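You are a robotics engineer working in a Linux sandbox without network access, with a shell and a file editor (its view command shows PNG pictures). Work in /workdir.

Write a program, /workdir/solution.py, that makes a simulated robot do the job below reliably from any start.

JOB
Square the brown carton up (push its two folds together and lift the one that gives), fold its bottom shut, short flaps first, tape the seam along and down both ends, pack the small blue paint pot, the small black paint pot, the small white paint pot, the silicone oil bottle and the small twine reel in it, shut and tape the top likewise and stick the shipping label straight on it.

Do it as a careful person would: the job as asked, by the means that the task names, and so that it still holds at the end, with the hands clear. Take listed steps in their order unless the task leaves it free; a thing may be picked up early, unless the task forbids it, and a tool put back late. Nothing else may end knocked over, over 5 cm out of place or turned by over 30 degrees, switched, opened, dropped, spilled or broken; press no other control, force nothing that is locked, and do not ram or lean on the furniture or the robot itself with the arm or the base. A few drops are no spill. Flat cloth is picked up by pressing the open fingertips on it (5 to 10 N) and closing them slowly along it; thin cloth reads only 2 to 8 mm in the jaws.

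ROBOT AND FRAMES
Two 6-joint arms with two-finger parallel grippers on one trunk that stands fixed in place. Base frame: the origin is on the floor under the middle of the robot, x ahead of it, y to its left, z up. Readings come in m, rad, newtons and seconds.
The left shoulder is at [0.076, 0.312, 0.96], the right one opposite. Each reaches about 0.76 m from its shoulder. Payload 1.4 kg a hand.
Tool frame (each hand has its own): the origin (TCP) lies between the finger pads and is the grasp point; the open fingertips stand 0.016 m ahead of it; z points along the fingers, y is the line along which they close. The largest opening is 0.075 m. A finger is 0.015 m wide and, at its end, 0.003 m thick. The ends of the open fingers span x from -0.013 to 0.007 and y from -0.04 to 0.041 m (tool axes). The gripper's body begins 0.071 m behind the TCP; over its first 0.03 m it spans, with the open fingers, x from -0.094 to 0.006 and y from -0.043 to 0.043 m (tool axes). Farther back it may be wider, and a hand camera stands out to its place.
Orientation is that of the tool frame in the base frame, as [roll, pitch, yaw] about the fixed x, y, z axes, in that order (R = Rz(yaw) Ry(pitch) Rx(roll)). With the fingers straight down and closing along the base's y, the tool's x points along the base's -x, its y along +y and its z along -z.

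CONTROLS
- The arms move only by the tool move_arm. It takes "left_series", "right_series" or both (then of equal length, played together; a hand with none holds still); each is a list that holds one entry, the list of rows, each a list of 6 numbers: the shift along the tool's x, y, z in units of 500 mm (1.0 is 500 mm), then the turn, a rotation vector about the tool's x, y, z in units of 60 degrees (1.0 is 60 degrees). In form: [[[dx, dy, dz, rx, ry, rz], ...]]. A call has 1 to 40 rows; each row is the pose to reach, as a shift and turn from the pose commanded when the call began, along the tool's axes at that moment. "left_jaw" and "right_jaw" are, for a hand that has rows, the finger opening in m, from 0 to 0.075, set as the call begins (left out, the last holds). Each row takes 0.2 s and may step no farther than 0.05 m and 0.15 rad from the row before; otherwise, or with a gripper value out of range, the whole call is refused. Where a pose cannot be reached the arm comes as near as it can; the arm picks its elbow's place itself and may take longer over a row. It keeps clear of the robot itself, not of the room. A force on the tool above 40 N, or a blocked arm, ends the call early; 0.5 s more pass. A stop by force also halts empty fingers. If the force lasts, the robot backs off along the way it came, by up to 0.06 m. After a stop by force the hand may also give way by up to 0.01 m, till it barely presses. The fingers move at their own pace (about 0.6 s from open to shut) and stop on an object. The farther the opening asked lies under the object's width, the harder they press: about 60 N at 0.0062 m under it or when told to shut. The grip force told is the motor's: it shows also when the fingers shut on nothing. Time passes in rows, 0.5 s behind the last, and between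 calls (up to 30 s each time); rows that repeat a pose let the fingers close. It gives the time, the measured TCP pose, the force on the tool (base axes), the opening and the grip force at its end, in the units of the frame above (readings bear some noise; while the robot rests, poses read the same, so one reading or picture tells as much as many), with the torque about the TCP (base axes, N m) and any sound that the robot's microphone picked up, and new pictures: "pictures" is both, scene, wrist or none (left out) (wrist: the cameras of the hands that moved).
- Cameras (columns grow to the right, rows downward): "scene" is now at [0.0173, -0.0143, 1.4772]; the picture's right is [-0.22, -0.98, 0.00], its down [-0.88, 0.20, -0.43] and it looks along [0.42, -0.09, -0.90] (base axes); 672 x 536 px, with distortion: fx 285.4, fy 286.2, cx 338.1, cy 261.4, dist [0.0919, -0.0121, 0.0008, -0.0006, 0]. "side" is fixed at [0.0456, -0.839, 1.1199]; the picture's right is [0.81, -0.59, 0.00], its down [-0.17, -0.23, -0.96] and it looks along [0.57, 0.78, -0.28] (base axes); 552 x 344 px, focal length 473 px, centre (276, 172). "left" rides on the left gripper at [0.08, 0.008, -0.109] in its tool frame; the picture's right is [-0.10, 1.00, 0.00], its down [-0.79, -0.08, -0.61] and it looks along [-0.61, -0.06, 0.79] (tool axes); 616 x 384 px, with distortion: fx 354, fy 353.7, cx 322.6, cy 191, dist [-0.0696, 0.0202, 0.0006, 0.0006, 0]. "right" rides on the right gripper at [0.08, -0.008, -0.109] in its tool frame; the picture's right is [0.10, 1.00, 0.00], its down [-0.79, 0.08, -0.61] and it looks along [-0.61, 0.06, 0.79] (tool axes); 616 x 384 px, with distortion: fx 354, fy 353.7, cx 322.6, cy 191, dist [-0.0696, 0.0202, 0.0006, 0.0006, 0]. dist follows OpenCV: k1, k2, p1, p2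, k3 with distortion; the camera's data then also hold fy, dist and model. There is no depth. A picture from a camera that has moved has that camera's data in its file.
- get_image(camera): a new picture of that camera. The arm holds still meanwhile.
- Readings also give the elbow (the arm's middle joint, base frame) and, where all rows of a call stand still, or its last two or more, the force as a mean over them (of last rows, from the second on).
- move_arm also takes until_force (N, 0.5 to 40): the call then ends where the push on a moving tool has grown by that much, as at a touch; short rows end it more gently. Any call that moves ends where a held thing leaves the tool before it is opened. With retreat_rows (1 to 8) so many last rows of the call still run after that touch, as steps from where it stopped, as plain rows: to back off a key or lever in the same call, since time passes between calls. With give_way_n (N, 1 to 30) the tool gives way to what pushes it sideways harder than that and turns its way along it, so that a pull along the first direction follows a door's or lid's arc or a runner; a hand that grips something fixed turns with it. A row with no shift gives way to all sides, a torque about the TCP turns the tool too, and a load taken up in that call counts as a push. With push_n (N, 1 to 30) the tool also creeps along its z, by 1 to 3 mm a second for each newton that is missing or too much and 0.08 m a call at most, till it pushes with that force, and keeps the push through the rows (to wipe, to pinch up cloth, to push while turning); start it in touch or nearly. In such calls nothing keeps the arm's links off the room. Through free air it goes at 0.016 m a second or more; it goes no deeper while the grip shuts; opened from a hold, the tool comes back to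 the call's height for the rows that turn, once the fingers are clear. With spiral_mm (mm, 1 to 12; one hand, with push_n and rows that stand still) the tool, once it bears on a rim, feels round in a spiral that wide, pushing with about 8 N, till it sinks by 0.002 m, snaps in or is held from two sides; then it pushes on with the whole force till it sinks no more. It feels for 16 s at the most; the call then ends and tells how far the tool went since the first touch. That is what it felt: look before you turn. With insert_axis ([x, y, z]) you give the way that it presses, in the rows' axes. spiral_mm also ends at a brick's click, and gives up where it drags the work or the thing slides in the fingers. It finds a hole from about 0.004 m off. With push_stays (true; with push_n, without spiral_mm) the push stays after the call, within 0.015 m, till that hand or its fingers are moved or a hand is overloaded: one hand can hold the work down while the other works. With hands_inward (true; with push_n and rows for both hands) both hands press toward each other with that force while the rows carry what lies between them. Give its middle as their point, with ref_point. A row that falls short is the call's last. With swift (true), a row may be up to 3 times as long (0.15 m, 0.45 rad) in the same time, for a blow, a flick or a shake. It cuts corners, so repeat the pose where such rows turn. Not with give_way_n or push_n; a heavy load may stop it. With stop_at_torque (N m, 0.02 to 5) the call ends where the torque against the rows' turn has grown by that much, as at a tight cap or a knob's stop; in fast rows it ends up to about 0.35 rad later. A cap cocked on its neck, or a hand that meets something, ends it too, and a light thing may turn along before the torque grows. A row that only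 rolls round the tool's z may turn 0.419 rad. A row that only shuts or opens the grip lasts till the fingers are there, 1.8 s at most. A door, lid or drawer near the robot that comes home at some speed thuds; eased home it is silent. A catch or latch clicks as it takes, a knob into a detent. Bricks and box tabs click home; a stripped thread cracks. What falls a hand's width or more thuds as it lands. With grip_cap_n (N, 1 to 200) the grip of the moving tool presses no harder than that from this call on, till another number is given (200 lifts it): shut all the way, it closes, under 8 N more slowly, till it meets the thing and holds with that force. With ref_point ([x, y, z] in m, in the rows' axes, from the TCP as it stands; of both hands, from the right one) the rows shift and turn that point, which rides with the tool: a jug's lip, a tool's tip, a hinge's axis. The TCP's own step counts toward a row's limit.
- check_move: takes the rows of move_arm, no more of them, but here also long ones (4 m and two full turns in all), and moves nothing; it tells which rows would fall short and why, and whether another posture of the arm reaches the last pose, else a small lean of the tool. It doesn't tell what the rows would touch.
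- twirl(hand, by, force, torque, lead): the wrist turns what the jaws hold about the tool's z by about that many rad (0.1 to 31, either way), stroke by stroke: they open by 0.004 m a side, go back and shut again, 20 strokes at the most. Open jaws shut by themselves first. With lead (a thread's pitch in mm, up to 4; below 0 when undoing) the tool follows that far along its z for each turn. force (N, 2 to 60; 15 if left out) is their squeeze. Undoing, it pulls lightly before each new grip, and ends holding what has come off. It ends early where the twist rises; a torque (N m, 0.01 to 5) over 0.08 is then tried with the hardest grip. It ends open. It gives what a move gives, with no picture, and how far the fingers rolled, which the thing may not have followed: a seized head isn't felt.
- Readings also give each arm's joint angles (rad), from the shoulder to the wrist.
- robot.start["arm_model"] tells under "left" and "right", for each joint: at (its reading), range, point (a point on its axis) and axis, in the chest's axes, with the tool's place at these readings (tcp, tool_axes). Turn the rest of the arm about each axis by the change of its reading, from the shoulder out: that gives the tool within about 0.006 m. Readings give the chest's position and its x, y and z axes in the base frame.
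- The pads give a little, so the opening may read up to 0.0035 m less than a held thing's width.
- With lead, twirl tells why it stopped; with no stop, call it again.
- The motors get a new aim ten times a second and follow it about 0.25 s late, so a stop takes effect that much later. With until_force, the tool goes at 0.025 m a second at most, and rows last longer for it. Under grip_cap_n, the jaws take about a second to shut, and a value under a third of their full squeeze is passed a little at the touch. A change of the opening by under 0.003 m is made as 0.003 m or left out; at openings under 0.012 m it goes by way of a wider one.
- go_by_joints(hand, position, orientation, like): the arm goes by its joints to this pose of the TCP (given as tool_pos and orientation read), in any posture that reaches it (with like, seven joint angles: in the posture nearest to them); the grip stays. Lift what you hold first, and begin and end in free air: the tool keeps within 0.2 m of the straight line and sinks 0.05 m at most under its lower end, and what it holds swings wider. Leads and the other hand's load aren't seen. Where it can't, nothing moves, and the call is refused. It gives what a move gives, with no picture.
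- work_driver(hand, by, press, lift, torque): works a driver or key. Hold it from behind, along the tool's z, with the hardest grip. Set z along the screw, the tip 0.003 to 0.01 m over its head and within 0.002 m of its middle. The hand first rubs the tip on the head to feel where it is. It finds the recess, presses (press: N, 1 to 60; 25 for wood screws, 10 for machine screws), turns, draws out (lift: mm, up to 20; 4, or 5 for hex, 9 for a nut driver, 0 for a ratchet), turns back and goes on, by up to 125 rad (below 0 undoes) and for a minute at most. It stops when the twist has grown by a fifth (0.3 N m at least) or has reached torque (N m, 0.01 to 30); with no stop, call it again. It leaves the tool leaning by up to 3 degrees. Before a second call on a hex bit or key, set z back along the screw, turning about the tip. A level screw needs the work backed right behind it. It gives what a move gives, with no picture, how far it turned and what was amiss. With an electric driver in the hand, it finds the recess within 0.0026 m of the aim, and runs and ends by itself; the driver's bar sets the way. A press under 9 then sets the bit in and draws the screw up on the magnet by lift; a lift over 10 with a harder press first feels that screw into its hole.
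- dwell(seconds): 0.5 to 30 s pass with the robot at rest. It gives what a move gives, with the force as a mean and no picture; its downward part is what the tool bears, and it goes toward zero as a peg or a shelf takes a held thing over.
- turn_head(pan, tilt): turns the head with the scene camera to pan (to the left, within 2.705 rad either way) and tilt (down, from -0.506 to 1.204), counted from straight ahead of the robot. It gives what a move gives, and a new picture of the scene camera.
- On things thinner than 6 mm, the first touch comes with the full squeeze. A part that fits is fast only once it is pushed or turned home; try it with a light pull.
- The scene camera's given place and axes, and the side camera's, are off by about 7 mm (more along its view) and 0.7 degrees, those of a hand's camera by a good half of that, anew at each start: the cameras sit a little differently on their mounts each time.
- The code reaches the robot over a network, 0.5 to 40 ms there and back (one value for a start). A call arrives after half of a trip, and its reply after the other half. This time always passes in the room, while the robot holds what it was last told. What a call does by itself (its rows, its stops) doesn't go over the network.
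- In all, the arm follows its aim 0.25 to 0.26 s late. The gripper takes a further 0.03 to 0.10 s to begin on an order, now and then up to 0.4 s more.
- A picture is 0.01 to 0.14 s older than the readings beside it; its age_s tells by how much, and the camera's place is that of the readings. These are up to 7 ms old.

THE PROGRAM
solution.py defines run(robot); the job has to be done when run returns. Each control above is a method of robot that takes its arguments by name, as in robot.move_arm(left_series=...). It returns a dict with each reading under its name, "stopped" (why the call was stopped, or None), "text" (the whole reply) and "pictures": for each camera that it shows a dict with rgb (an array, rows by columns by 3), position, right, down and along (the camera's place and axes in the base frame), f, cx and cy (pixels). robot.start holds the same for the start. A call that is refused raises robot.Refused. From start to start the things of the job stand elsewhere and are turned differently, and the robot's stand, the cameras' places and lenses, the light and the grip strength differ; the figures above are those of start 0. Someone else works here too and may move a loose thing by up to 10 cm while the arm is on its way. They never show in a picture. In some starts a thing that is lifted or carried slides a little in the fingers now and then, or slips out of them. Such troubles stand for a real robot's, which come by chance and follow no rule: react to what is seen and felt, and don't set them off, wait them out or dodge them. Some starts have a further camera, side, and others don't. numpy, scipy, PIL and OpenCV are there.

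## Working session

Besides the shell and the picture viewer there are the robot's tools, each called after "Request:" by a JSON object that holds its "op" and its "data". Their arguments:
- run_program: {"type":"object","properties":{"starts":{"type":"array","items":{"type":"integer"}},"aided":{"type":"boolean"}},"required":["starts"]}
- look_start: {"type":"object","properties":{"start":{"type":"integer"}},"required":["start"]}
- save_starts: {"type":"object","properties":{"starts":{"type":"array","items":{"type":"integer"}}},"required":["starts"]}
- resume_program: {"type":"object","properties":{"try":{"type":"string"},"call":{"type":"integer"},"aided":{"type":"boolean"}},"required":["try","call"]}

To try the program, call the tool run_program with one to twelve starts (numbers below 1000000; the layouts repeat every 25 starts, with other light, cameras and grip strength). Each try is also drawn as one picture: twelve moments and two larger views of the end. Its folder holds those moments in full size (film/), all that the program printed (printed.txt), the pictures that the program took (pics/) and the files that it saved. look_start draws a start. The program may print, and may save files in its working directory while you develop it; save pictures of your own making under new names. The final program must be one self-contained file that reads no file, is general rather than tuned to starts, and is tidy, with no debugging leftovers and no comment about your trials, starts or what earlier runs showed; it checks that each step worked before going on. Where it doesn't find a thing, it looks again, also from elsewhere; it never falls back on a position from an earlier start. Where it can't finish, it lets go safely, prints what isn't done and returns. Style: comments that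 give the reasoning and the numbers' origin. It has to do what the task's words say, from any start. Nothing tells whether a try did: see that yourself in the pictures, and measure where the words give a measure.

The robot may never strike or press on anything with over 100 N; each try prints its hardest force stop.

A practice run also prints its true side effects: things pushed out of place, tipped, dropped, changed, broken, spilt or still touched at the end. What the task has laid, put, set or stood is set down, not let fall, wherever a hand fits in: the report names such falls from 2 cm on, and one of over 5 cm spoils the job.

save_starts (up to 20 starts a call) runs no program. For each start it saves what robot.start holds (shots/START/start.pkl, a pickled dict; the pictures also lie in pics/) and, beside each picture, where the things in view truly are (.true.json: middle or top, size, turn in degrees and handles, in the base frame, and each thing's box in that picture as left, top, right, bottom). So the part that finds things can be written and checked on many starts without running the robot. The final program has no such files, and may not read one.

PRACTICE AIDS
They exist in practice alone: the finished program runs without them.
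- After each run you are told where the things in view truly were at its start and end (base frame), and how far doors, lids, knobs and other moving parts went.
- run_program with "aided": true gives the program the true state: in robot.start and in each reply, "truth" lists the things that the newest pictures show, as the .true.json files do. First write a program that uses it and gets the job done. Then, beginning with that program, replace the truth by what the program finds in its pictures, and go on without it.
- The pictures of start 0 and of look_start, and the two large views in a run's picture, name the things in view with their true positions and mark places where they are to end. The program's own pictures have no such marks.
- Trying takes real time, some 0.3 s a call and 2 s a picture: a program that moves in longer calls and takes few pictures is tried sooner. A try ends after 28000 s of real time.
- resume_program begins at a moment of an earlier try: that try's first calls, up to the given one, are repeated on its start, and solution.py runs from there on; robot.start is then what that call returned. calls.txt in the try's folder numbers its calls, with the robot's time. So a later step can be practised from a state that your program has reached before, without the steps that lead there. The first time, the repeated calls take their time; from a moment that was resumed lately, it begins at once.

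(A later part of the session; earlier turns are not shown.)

```bash
cd /workdir && ls && wc -l *.py && cat solution.py && cat tape.py
```

```text
__pycache__
crop.py
dry.py
e_fold.py
e_hand.py
e_stand.py
fita.py
fitb.py
fitf.py
fold.py
g.npy
geo.py
kin.py
lib.py
ln.pkl
logs.py
mont.py
o.sh
pack.py
pics
plan.py
runs
s1.py
s10.py
s11.py
s12.py
s13.py
s14.py
s15.py
s16.py
s17.py
s2.py
s3.py
s4.py
s5.py
s6.py
s7.py
s8.py
s9.py
shots
solution.py
start0
stiff.py
t1.py
tape.py
top.py
tr.py
turn.py
v
vis.py
    8 crop.py
   26 dry.py
   23 e_fold.py
   19 e_hand.py
   23 e_stand.py
   15 fita.py
   28 fitb.py
   20 fitf.py
   87 fold.py
   58 geo.py
   61 kin.py
  120 lib.py
    7 logs.py
   17 mont.py
   20 pack.py
  135 plan.py
   22 s1.py
    6 s10.py
   39 s11.py
   21 s12.py
   32 s13.py
   12 s14.py
   11 s15.py
   21 s16.py
   15 s17.py
   24 s2.py
   24 s3.py
   27 s4.py
   10 s5.py
   12 s6.py
   33 s7.py
   21 s8.py
   21 s9.py
   23 solution.py
   14 stiff.py
    7 t1.py
   93 tape.py
    9 top.py
   13 tr.py
   22 turn.py
   28 vis.py
 1227 total
import sys; sys.path.insert(0,'/workdir')
from pack import *
def run(robot):
    sys.stdout=open('out.txt','w',buffering=1)
    b=Bot(robot); restore(b); H=0.101; end='top'; h=R_
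    C=T([0.462,-0.222,0.74],Rz(5)); u=C[:3,1]; g=true_grip(b,GG); A=lambda y,z,al:gun_at(app(C,[0,y,z]),u,al)@g
    servo(b,h,[A(-0.125,H-0.055,0)]*2,cap=12); r=Roll(b,C,g)
    for i in range(3): r.step(0,0,4,0)
    while r.p[2]<H-0.022: r.step(0,0.01,4,0)
    print(); r.corner(0,4,6,0); ctruth(b,end); b.look('side')
    for al in (2,4,6): r.step(90,0.012,6,al)
    print(); ctruth(b,end); b.look('side')
    M=b.pose(L); b.line(L,M,moved(M,[0,0.07,0.015]),v=0.02); b.swing(L,T([0.36,0.25,0.9],aim(-30,45))); b.look('side')
    while r.p[1]<0.08: r.step(90,0.015,6,np.interp(r.p[1],[-0.07,0.075],[8,44]))
    print(); C2=ctruth(b,end); b.look('side'); true_grip(b,g)
    M=under(b,C2,H,g); gun=[box(b.pose(h)@inv(g)@T([0.1,0.01,0]),[0.3,0.14,0.06])]
    travel(b,L,moved(M,UP*0.025),[stand_box(C2,H)]+gun,jaw=0,margin=0.015); servo(b,L,[M]); b.line(L,pressed(L,b.pose(L),-UP*12,[0,0,0.016]),v=0.012); b.show(L); b.look('side')
    r.corner(90,6,4,48); ctruth(b,end); b.look('side')
    while r.p[2]>H-0.05: r.step(180,0.01,3.5,50)
    print(); ctruth(b,end); b.look('side')
    for al in (42,34,26): r.step(180,0,1,al)
    p=r.p; b.line(h,loaded(h,A(p[1]+0.04,p[2]+0.02,22),g),loaded(h,A(p[1]+0.05,H+0.05,22),g)); ctruth(b,end); b.look('side'); b.look('right')
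    b.line(L,b.pose(L),moved(b.pose(L),[-0.03,0.03,0.02]))
from fold import *
GG=gun_grip(15,1,0.02)
GUN_BALLS=np.array([[x,y,0,r] for x,y,r in ((-0.04,0,0.025),(0,0,0.025),(0.04,0,0.025),(0.125,0.028,0.058),(0.17,0,0.035),(0.225,-0.025,0.032))])
def gun_load(g): return np.c_[app(inv(g),GUN_BALLS[:,:3]),GUN_BALLS[:,3]]
def gun_pick(b,G,g,boxes):
    h=R_; travel(b,h,moved(G@g,UP*0.08),boxes,jaw=0.06); b.line(h,G@g,v=0.02); settle(b,h,G@g); b.grip(h,0); b.show(h)
def tape_path(C,H):
    u=C[:3,1]; at=lambda y,z:app(C,[0,y,z]); r=0.012
    return u,at,r
def roller(b,C,GG,tag=""):
    P=b.pose(R_)@inv(GG); x=inv(C)[:3,:3]@P[:3,0]
    print('  roller',tag,np.round(app(inv(C),app(P,ROLLER))*1000),'al',round(np.degrees(np.arctan2(-x[1],-x[2]))),'F',b.r['right_ft_force'],b.r.get('sound',''))
def true_grip(b,g):
    b.truth.pop('red tape gun',0); b.look('scene'); t=b.truth.get('red tape gun')
    if not t: print('   gun not seen'); return g
    G=b.pose(R_)@inv(g); a=unit(G[:3,:3]@[0.093,0.019,0]); c=unit(np.subtract(t['centre'],t['handles'][0]))
    G2=T(t['handles'][0],Rot.from_rotvec(np.cross(a,c)).as_matrix()@G[:3,:3])
    print('   roller true - thought',np.round((app(G2,ROLLER)-app(G,ROLLER))*1000)); return inv(G2)@b.pose(R_)
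def lean_on(b,h,M,n,F,at,weight=0,sink=0.004,**kw):
    """one step toward pose M while the point `at` (tool axes) pushes along n with F newtons"""
    P=b.pose(h); n=unit(n); M=moved(M,n*min(n@(app(P,at)-app(M,at)),sink))
    q=ik(h,M)[0]; qm=ik(h,P)[0]; d=ik(h,b.cmd[h])[0]-qm
    W=np.linalg.solve(jac(h,qm).T,KP*d); now=n@(W[:3]-weight*UP)
    last=getattr(b,'push',{}).get(h)
    if last is not None: d-=jac(h,qm).T@np.r_[last,np.cross(P[:3,:3]@at,last)]/KP
    push=n*(F-now)+(0 if last is None else n*(n@last)); push=n*np.clip(n@push,0.6*F,F+3)
    d+=jac(h,q).T@np.r_[push,np.cross(M[:3,:3]@at,push)]/KP; b.push={h:push}
    b.line(h,fk(h,np.clip(q+d,LO+0.005,HI-0.005)),v=0.012,**kw); return now
def crops(b): b.look('side')
RR=0.012
def seam(H,drop=0.058,step=0.01,wide=0.012):
    """roller centre (y,z), push direction (y,z), gun lean"""
    out=[]; a=HL+RR; top=H+0.003+RR
    for z in np.arange(H-drop,H-wide,step): out.append((-a,z,0))
    for t in (15,30,45,60,75): out.append((-HL-RR*np.cos(np.radians(t))+wide*max(t-45,0)/45,H+0.003+RR*np.sin(np.radians(t))-wide*max(45-t,0)/45,t))
    for y in np.arange(-HL+wide,0.001,step*1.3): out.append((y,top,90))
    out+=[(-y,z,180-t) for y,z,t in out[::-1] if y<-0.003]
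    return [(y,z,t,np.interp(t,[0,90],[0,8]) if t<90 else np.interp(t,[90,180],[42,52]) if t>90 else np.interp(y,[-0.09,0,0.09],[8,20,42])) for y,z,t in out]
def tape_run(b,C,g,path,F,off,tag=''):
    at=app(inv(g),ROLLER); u=C[:3,1]
    for y,z,t,al in path:
        n=u*np.cos(np.radians(t))-UP*np.sin(np.radians(t))
        f=lean_on(b,R_,gun_at(app(C,[0,y,z]+off),u,al)@g,n,F,at,GUN_W,sink=0.02)
        p=app(inv(C),app(b.pose(R_),at))-[0,y,z]
        print(f'({t:.0f} {f:.1f}',*np.round(p*1000).astype(int),end=') ')
    print(); return p
FRIC=np.array([0.4,1.1,0.7,0.07,0.06,0.07])
def torque(h,q,F,at): 
    return jac(h,q).T@np.r_[F,np.cross(fk(h,q)[:3,:3]@at,F)]
class Lean:
    def __init__(s,b,h,g): s.b=b; s.h=h; s.g=g; s.bias=np.zeros(3); s.off=np.zeros(3); s.q=ik(h,b.pose(h))[0]; s.fr=np.zeros(6)
    def step(s,G,n,F,follow=0.02):
        b,h,g=s.b,s.h,s.g; at=app(inv(g),ROLLER); goal=app(G,ROLLER)
        s.off=s.off-n*(n@s.off)+n*np.clip(n@s.off,-0.03,follow); s.bias-=n*(n@s.bias)
        q=ik(h,moved(G,s.off)@g)[0]; k=np.clip(np.abs(q-s.q)/0.01,0,1); s.fr+=k*(np.sign(q-s.q)*FRIC-s.fr); s.q=q
        tau=torque(h,q,n*F+s.bias,at)+torque(h,q,UP*GUN_W,app(inv(g),GUN_COM))+s.fr
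        b.line(h,fk(h,np.clip(q+tau/KP,LO+0.005,HI-0.005)),v=0.012)
        e=app(b.pose(h),at)-goal-s.off; s.off+=n*(n@e); s.bias=np.clip(s.bias-80*(e-n*(n@e)),-5,5); return e
def tape_run(ln,C,path,F):
    u=C[:3,1]; b=ln.b
    for y,z,t,al in path:
        n=u*np.cos(np.radians(t))-UP*np.sin(np.radians(t))
        ln.step(gun_at(app(C,[0,y,z]),u,al),n,F); p=app(inv(C),app(b.pose(R_)@inv(ln.g),ROLLER))-[0,y,z]
        print(f'({t:.0f} {-n@(b.force(R_)+UP*GUN_W):.1f}',*np.round(p*1000).astype(int),end=') ')
    print()
class Roll:
    """roller in the seam's plane: (y,z) in the carton's frame"""
    def __init__(s,b,C,g): s.b=b; s.C=C; s.g=g; s.at=app(inv(g),ROLLER); s.bias=np.zeros(3); s.q=ik(R_,b.pose(R_))[0]; s.fr=np.zeros(6); s.p=s.where()
    def where(s): return app(inv(s.C),app(s.b.pose(R_),s.at))
    def step(s,t,ds,F,al):
        b=s.b; c,k=np.cos(np.radians(t)),np.sin(np.radians(t)); n=np.array([0,c,-k]); along=np.array([0,k,c]); R=s.C[:3,:3]
        goal=s.p*[0,1,1]+along*ds; s.bias-=n*(n@s.bias)
        q=ik(R_,gun_at(app(s.C,goal),R[:,1],al)@s.g)[0]; s.fr+=np.clip(np.abs(q-s.q)/0.008,0,1)*(np.sign(q-s.q)*FRIC-s.fr); s.q=q
        tau=torque(R_,q,R@(n*F+s.bias),s.at)+torque(R_,q,UP*GUN_W,app(inv(s.g),GUN_COM))+s.fr
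        b.line(R_,fk(R_,np.clip(q+tau/KP,LO+0.005,HI-0.005)),v=0.008)
        s.p=s.where(); e=s.p-goal; s.bias=np.clip(s.bias-150*(e-n*(n@e)),-6,6)
        print(f'({t:.0f} {-(R@n)@(b.force(R_)+UP*GUN_W):.1f}',*np.round(s.p*1000).astype(int),end=') ')
    def corner(s,t0,F0,F1,al):
        n=np.array([0,np.cos(np.radians(t0)),-np.sin(np.radians(t0))]); base=n@s.p; t=0
        for i in range(22):
            s.step(t0+max(t-10,0),0.004,np.interp(t,[0,90],[F0,F1]),al); d=n@s.p-base; base=min(base,n@s.p)
            if d>RR+0.002: print(); return
            t=np.degrees(np.arccos(1-np.clip(d-0.001,0,RR)/RR))
        raise RuntimeError('corner')
def under(b,C,H,g):
    QR=iks(R_,[gun_at(app(C,[0,y,z]),C[:3,1],al)@g for y,z,al in ((0.08,H+0.015,42),(0.118,H+0.01,50),(0.118,H-0.06,50),(0.135,H-0.06,25))])[0]
    B,rb=body(R_,QR,0.022,gun_load(g)); B=B.reshape(-1,3); rb=np.tile(rb,4); res=[]
    for y,hd,t,r in itertools.product((-0.07,-0.04,-0.01),range(-55,1,11),(60,70,80),(-90,-45,45,90,112)):
        M=tipat(app(C,[-0.055,y,H+0.004]),aim(hd,t,r)); q,m=ik(L,M)
        if m<0.05 or ik(L,pressed(L,M,-UP*10))[1]<0.02: continue
        A,ra=body(L,q,0); k=(cdist(A[0],B)-ra[:,None]-rb).min(); c=distance(app(M,DENSE[DENSE[:,2]<-0.03]),[stand_box(C,H)]).min()
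        res.append((min(k,0.05)+min(c,0.005)*3+min(m,0.2)/20,k,c,y,hd,t,r,M))
    best=max(res,key=lambda x:x[0]); print('  under',np.round(best[1:7],3)); return best[-1]
```

```bash
cd /workdir && cat kin.py lib.py geo.py
```

```text
import numpy as np
from scipy.spatial.transform import Rotation as Rot
SIDE={'left':-1,'right':1}
SH_Z=0.96; R0=0.02; L1=0.264; L2=0.25224; BEND=0.2402; L3=0.074
TCP=np.array([0.044,0,0.166])
LO=np.array([-2.583,-1.536,0.035,-1.536,0.035,-2.059]); HI=np.array([3.019,2.059,3.054,1.536,3.107,2.059])
UP=np.array([0,0,1.])
def unit(v):
    v=np.asarray(v,float); return v/np.linalg.norm(v)
def rot(axis,deg): return Rot.from_rotvec(unit(axis)*np.radians(deg)).as_matrix()
def Rx(d): return rot([1,0,0],d)
def Ry(d): return rot([0,1,0],d)
def Rz(d): return rot([0,0,1],d)
def T(p=(0,0,0),R=None):
    M=np.eye(4); M[:3,3]=p
    if R is not None: M[:3,:3]=R
    return M
def inv(M): return T(-M[:3,:3].T@M[:3,3],M[:3,:3].T)
def app(M,p): return np.asarray(p,float)@M[:3,:3].T+M[:3,3]
def axes(z,x):
    z=unit(z); x=np.asarray(x,float); x=unit(x-z*(x@z)); return np.c_[x,np.cross(z,x),z]
DOWN=np.diag([-1.,1,-1])
def links(h,q):
    s=SIDE[h]; az=s*q[0]; e=np.array([np.cos(az),np.sin(az),0]); t=np.array([-e[1],e[0],0])
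    d=lambda a:np.cos(a)*e+np.sin(a)*UP
    sh=np.array([0.06,-0.3*s,SH_Z])+R0*e
    a=np.pi/2-q[1]; el=sh+L1*d(a); w5=el+L2*d(a-q[2]+BEND); l=d(a-q[2]-q[3]); w6=w5+L3*l
    R=np.c_[np.cross(t,l),t,l]@Rx(np.degrees(s*(q[4]-np.pi/2)))@Rz(np.degrees(s*q[5]))
    return sh,el,w5,w6,T(w6+R@TCP,R)
def fk(h,q): return links(h,q)[4]
def ik(h,M):
    """joints and the smallest margin to a limit (rad; below 0: out of reach)"""
    s=SIDE[h]; R=M[:3,:3]; w6=M[:3,3]-R@TCP-[0.06,-0.3*s,SH_Z]
    az=np.arctan2(w6[1],w6[0]); e=np.array([np.cos(az),np.sin(az),0]); t=np.array([-e[1],e[0],0])
    z=R[:,2]; ph=np.arctan2(z[2],z@e)
    if ph>np.pi/2: ph-=2*np.pi
    l=np.cos(ph)*e+np.sin(ph)*UP
    r=w6@e-R0-L3*np.cos(ph); zz=w6[2]-L3*np.sin(ph); d=np.hypot(r,zz)
    c=(d*d-L1*L1-L2*L2)/(2*L1*L2); b=np.arccos(np.clip(c,-1,1))
    a=np.arctan2(zz,r)+np.arctan2(L2*np.sin(b),L1+L2*np.cos(b))
    N=np.c_[np.cross(t,l),t,l].T@R
    q=np.array([s*az,np.pi/2-a,b+BEND,a-b-BEND-ph,np.pi/2+s*np.arctan2(-N[1,2],N[2,2]),s*np.arctan2(-N[0,1],N[0,0])])
    m=min((q-LO).min(),(HI-q).min(),(L1+L2-0.005-d)*10)
    return q,m
def jac(h,q):
    M=fk(h,q); J=np.zeros((6,6))
    for i in range(6):
        d=np.zeros(6); d[i]=1e-5; N=fk(h,q+d)
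        J[:3,i]=(N[:3,3]-M[:3,3])/1e-5; J[3:,i]=Rot.from_matrix(N[:3,:3]@M[:3,:3].T).as_rotvec()/1e-5
    return J
def iks(h,Ms):
    Ms=np.asarray(Ms); s=SIDE[h]; R=Ms[...,:3,:3]; w6=Ms[...,:3,3]-R@TCP-[0.06,-0.3*s,SH_Z]
    az=np.arctan2(w6[...,1],w6[...,0]); e=np.stack([np.cos(az),np.sin(az),0*az],-1); t=np.cross(UP,e)
    z=R[...,2]; ph=np.arctan2(z[...,2],(z*e).sum(-1)); ph=np.where(ph>np.pi/2,ph-2*np.pi,ph)
    l=np.cos(ph)[...,None]*e+np.sin(ph)[...,None]*UP
    r=(w6*e).sum(-1)-R0-L3*np.cos(ph); zz=w6[...,2]-L3*np.sin(ph); d=np.hypot(r,zz)
    b=np.arccos(np.clip((d*d-L1*L1-L2*L2)/(2*L1*L2),-1,1))
    a=np.arctan2(zz,r)+np.arctan2(L2*np.sin(b),L1+L2*np.cos(b))
    N=np.stack([np.cross(t,l),t,l],-2)@R
    q=np.stack([s*az,np.pi/2-a,b+BEND,a-b-BEND-ph,np.pi/2+s*np.arctan2(-N[...,1,2],N[...,2,2]),s*np.arctan2(-N[...,0,1],N[...,0,0])],-1)
    return q,np.minimum(np.minimum(q-LO,HI-q).min(-1),(L1+L2-0.005-d)*10)
import numpy as np, time, os, cv2, json, pickle
from kin import *
np.set_printoptions(precision=3,suppress=True,linewidth=200)
HANDS=('left','right')
def reading(r,h): return T(r[h+'_tool_pos'],Rot.from_euler('xyz',r[h+'_orientation']).as_matrix())
def gap(A,B):
    return np.linalg.norm(A[:3,3]-B[:3,3]),np.linalg.norm(Rot.from_matrix(A[:3,:3].T@B[:3,:3]).as_rotvec())
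def blend(A,B,u):
    rv=Rot.from_matrix(A[:3,:3].T@B[:3,:3]).as_rotvec()
    return T(A[:3,3]*(1-u)+B[:3,3]*u,A[:3,:3]@Rot.from_rotvec(rv*u).as_matrix())
def moved(M,d):
    M=M.copy(); M[:3,3]+=d; return M
class Bot:
    def __init__(s,robot):
        s.robot=robot; s.r=robot.start; s.truth={}; s.pics={}; s.n=0; s.shorts=0
        s.note(s.r)
        s.cmd={h:reading(s.r,h) for h in HANDS}
    def note(s,r):
        if 'left_tool_pos' in r: s.r=r
        for t in r.get('truth') or []: s.truth[t['name']]=t
        s.pics.update(r.get('pictures') or {})
        return r
    def pose(s,h): return reading(s.r,h)
    def force(s,h): return np.array(s.r[h+'_ft_force'])
    def look(s,cam):
        s.note(s.robot.get_image(camera=cam)); return s.pics[cam]
    def head(s,pan,tilt):
        s.note(s.robot.turn_head(pan=pan,tilt=tilt)); return s.pics['scene']
    def play(s,paths,jaws=None,**kw):
        """paths: hand -> list of row poses"""
        n=max(len(p) for p in paths.values())
        paths={h:list(p)+[p[-1]]*(n-len(p)) for h,p in paths.items()}
        pics=kw.pop('pictures',None)
        for i in range(0,n,40):
            a=dict(kw)
            if pics and i+40>=n: a['pictures']=pics
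            for h,p in paths.items():
                I=inv(s.cmd[h]); rows=[]
                for M in p[i:i+40]:
                    D=I@M; rows.append([float(x) for x in np.r_[D[:3,3]/0.5,Rot.from_matrix(D[:3,:3]).as_rotvec()/(np.pi/3)]])
                a[h+'_series']=[rows]
                if jaws and h in jaws and i==0: a[h+'_jaw']=float(jaws[h])
            r=s.note(s.robot.move_arm(**a)); s.n+=1
            for h,p in paths.items():
                short=[k for k in r if k.startswith(h+' hand')]
                if short:
                    print('  SHORT',h,r[short[0]]); s.shorts+=1
                    if s.shorts>4: raise RuntimeError('short')
                s.cmd[h]=s.pose(h) if (r['stopped'] or short) else p[i:i+40][-1]
            with open('log.pkl','ab') as f: pickle.dump(dict(n=s.n,cmd={h:s.cmd[h].copy() for h in HANDS},r={k:v for k,v in r.items() if k!='pictures'},moved=list(paths)),f)
            if r['stopped']: print('  STOP',r['stopped'][:95]); break
        return r
    def steps(s,ways,v=0.04,w=0.12):
        """ways: hand -> way points (equal number); rows played together"""
        out={h:[] for h in ways}; last={h:s.cmd[h] for h in ways}
        for k in range(len(next(iter(ways.values())))):
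            n=max(int(np.ceil(max(g[0]/v,g[1]/w,1e-6))) for g in (gap(last[h],ways[h][k]) for h in ways))
            for h in ways:
                out[h]+=[blend(last[h],ways[h][k],(i+1)/n) for i in range(n)]; last[h]=ways[h][k]
        return out
    def line(s,h,*way,v=0.04,w=0.12,jaw=None,hold=0,**kw):
        p=s.steps({h:way},v,w); p[h]+=[p[h][-1]]*hold
        return s.play(p,None if jaw is None else {h:jaw},**kw)
    def both(s,L,R,v=0.04,w=0.12,jaws=None,**kw):
        return s.play(s.steps({'left':L,'right':R},v,w),jaws,**kw)
    def jpath(s,h,*way,v=0.045,w=0.14):
        out=[]; q0=np.clip(ik(h,s.cmd[h])[0],LO,HI); last=s.cmd[h]
        for M in way:
            q1,m=ik(h,M)
            if m<0: print('  UNREACHABLE',h,M[:3,3],q1,m)
            q1=np.clip(q1,LO+0.005,HI-0.005)
            fine=[fk(h,q0+(q1-q0)*u) for u in np.linspace(0,1,200)]
            for a,b in zip(fine,fine[1:]):
                d,t=gap(last,b)
                if d>v or t>w: out.append(a); last=a
            out.append(fine[-1]); last=fine[-1]; q0=q1
        return out
    def swing(s,h,*way,jaw=None,**kw):
        return s.play({h:s.jpath(h,*way)},None if jaw is None else {h:jaw},**kw)
    def grip(s,h,jaw,rows=3,**kw): return s.play({h:[s.cmd[h]]*rows},{h:jaw},**kw)
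    def show(s,h,tag=''):
        M=s.pose(h); C=s.cmd[h]
        print(f"[{s.n}] t{s.r['time']} {tag} {h} p",M[:3,3],'err',np.round((M[:3,3]-C[:3,3])*1000,1),np.round(np.degrees(Rot.from_matrix(M[:3,:3]@C[:3,:3].T).as_rotvec()),1),'F',s.r[h+'_ft_force'],'o',s.r[h+'_opening'],s.r[h+'_finger_force'],s.r.get('sound',''))
CAM={'left':([0.08,0.008,-0.109],[-0.10,1,0],[-0.61,-0.06,0.79]),'right':([0.08,-0.008,-0.109],[0.10,1,0],[-0.61,0.06,0.79])}
def cam_in_tool(h):
    p,r,a=CAM[h]; return T(p,axes(a,r))
def view_pose(h,eye,target,row=-0.25):
    """tool poses that put the hand camera at eye looking at target: the one with the best margin"""
    best=None
    for a in range(0,360,10):
        R=axes(np.subtract(target,eye),[0.01,1,0.02])@Rz(a)@Rx(np.degrees(row))
        M=T(eye,R)@inv(cam_in_tool(h)); q,m=ik(h,M)
        low=min(app(M,p)[2] for p in ([0,0.04,0.016],[0,-0.04,0.016],[-0.094,0.05,-0.07],[-0.094,-0.05,-0.07],[0.1,0,-0.11]))
        sc=min(m,0.15)+min(low,0.86)
        if m>0 and (best is None or sc>best[0]): best=(sc,M,low)
    return best

def carton(b,cam='scene'):
    if cam: b.truth={}; b.look(cam)
    t=b.truth; c=t.get('brown carton',{})
    print('   carton',c.get('centre'),c.get('yaw'),c.get('tilt'),' '.join(f"{''.join(w[0] for w in n.split()[2:])}={v['now']}" for n,v in sorted(t.items(),key=lambda x:x[0].split()[::-1]) if 'now' in v))
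def settle(b,h,M,n=1,**kw):
    for i in range(n):
        q=ik(h,b.cmd[h])[0]+ik(h,M)[0]-ik(h,b.pose(h))[0]
        b.line(h,fk(h,np.clip(q,LO+0.005,HI-0.005)),**kw)
def gun_truth(b,cam='scene'):
    b.truth.pop('red tape gun',0); b.look(cam); t=b.truth.get('red tape gun'); print('   gun',t and (t['centre'],t['handles'],t['yaw'],t['tilt']))
    if t: 
        d=np.subtract(t['centre'],t['handles'][0]); yaw=t['yaw']
        if d@(Rz(yaw)@[1,0,0])<0: yaw+=180
        return T(t['handles'][0],Rz(yaw))
def restore(b):
    import glob, logs
    t=b.r['time']
    if t==0: return
    for f in sorted(glob.glob('/workdir/runs/*/log.pkl'))[::-1]:
        L=[e for e in logs.read(f) if e['r']['time']<=t+0.01]
        if L and all(np.allclose(L[-1]['r'][h+'_tool_pos'],b.r[h+'_tool_pos'],atol=0.0015) for h in HANDS):
            b.cmd=L[-1]['cmd']; print('restored from',f); return
    print('NOT RESTORED')
from kin import *
TABLE=0.74
# height over the TCP, farthest -x, thickness
FINGER=np.array([(-0.016,-0.012,0.003),(0,-0.022,0.007),(0.02,-0.038,0.012),(0.04,-0.058,0.018),(0.05,-0.075,0.023),(0.058,-0.097,0.028),(0.071,-0.097,0.028)])
def hand_points(o):
    P=[]
    for h in (-0.016,-0.008,0,0.01,0.02,0.03,0.04,0.05,0.058,0.071):
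        x0=np.interp(h,FINGER[:,0],FINGER[:,1]); t=np.interp(h,FINGER[:,0],FINGER[:,2])
        for x in np.linspace(x0,0.006,2+int(-x0/0.025)):
            for y in (o/2,o/2+t): P+=[(x,y,-h),(x,-y,-h)]
    for x in (-0.088,-0.057,-0.025,0.006):
        for y in (-0.043,0,0.043): P+=[(x,y,-0.073),(x,y,-0.087)]
    for h in (0.105,0.125,0.145):
        for a in np.arange(8)*np.pi/4: P.append((-0.044+0.03*np.cos(a),0.03*np.sin(a),-h))
    P+=[(-0.095,y,-0.108) for y in (-0.015,0.015)]+[(x,0,-0.112) for x in (0.01,0.035,0.06)]
    P+=[(0.086+dx,dy,-0.117+dz) for dx,dz in ((0.017,0),(-0.017,0),(0,0.017),(0,-0.017)) for dy in (-0.02,0.02)]
    return np.array(P)
def arm_balls(h,q):
    sh,el,w5,w6,M=links(h,q); l=unit(w6-w5); t=np.cross(UP,unit((w5-sh)*[1,1,0]+1e-9)); x5=np.cross(t,l)
    B=[(w6,0.036),(w6-0.05*x5,0.036),(w5,0.045),(w5-0.04*x5+0.03*l,0.035)]+[(el+(w5-el)*u,0.05) for u in (0,0.25,0.5,0.75)]+[(sh+(el-sh)*u,0.055) for u in (0.33,0.66)]
    return np.array([b[0] for b in B]),np.array([b[1] for b in B])
def box(M,size): return (inv(M),np.asarray(size,float)/2)
def distance(P,boxes):
    d=np.full(len(P),9.)
    for I,half in boxes:
        e=np.abs(app(I,P))-half; d=np.minimum(d,np.linalg.norm(np.maximum(e,0),axis=1)+np.minimum(e.max(1),0))
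    return d
def clearance(h,M,o,boxes,skip=0.0,q=None):
    P=hand_points(o); P=P[P[:,2]<=0.0161-skip]
    if q is None: q=ik(h,M)[0]
    C,r=arm_balls(h,q)
    return min(distance(app(M,P),boxes).min(),(distance(C,boxes)-r).min())
def aim(head,tilt,roll=0):
    """tool z leans by tilt from straight down toward the compass heading head; roll 0: camera underneath"""
    return Rz(head)@Ry(-tilt)@DOWN@Rz(roll)
KP=np.array([80,80,80,10,10,10.])
def pressed(h,M,F,at=(0,0,0)):
    q=ik(h,M)[0]; F=np.asarray(F,float)
    return fk(h,q+jac(h,q).T@np.r_[F,np.cross(M[:3,:3]@np.asarray(at,float),F)]/KP)
ROLLER=np.array([0.234,-0.032,0]); GUN_COM=np.array([0.115,0.012,0]); GUN_W=3.7
def gun_grip(beta,rev,gx=0.03,gz=-0.002):
    z=np.array([np.sin(np.radians(beta)),0,-np.cos(np.radians(beta))])
    return T([gx,0,gz],axes(z,[1 if rev else -1,0,0.0]))
def gun_at(c,u,al):
    a=np.radians(al); x=-UP*np.cos(a)-u*np.sin(a); y=-u*np.cos(a)+UP*np.sin(a)
    R=np.c_[x,y,np.cross(x,y)]; return T(c-R@ROLLER,R)
def loaded(h,M,g): return pressed(h,M,[0,0,GUN_W],app(inv(g),GUN_COM))
HL,HW,HH,FLAP=0.1055,0.078,0.0505,0.076
def carton_boxes(C,top=0,bottom=0):
    """carton frame: x along the seam's normal (width), y along the seam, z from bottom to top; walls and straight flaps as thin plates"""
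    z0=-HH-(FLAP if bottom==0 else 0); z1=HH+(FLAP if top==0 else 0); m=(z0+z1)/2; hgt=z1-z0
    return [box(C@T([s*HW,0,m]),[0.003,2*HL,hgt]) for s in (1,-1)]+[box(C@T([0,s*HL,m]),[2*HW,0.003,hgt]) for s in (1,-1)]
TABLE_BOX=box(T([0.7,0,0.64]),[0.8,1.6,0.2])
def flap_grip(end,normal,s,gamma,flip,depth=0.018):
    n=np.array(normal,float); a=np.array([0,0,-end*1.]); t=np.cross(n,a)
    p=n*(HL if normal[1] else HW)+t*s-a*(HH+FLAP-depth)
    z=a*np.cos(np.radians(gamma))+t*np.sin(np.radians(gamma))
    return T(p,np.c_[np.cross(n*flip,z),n*flip,z])
```

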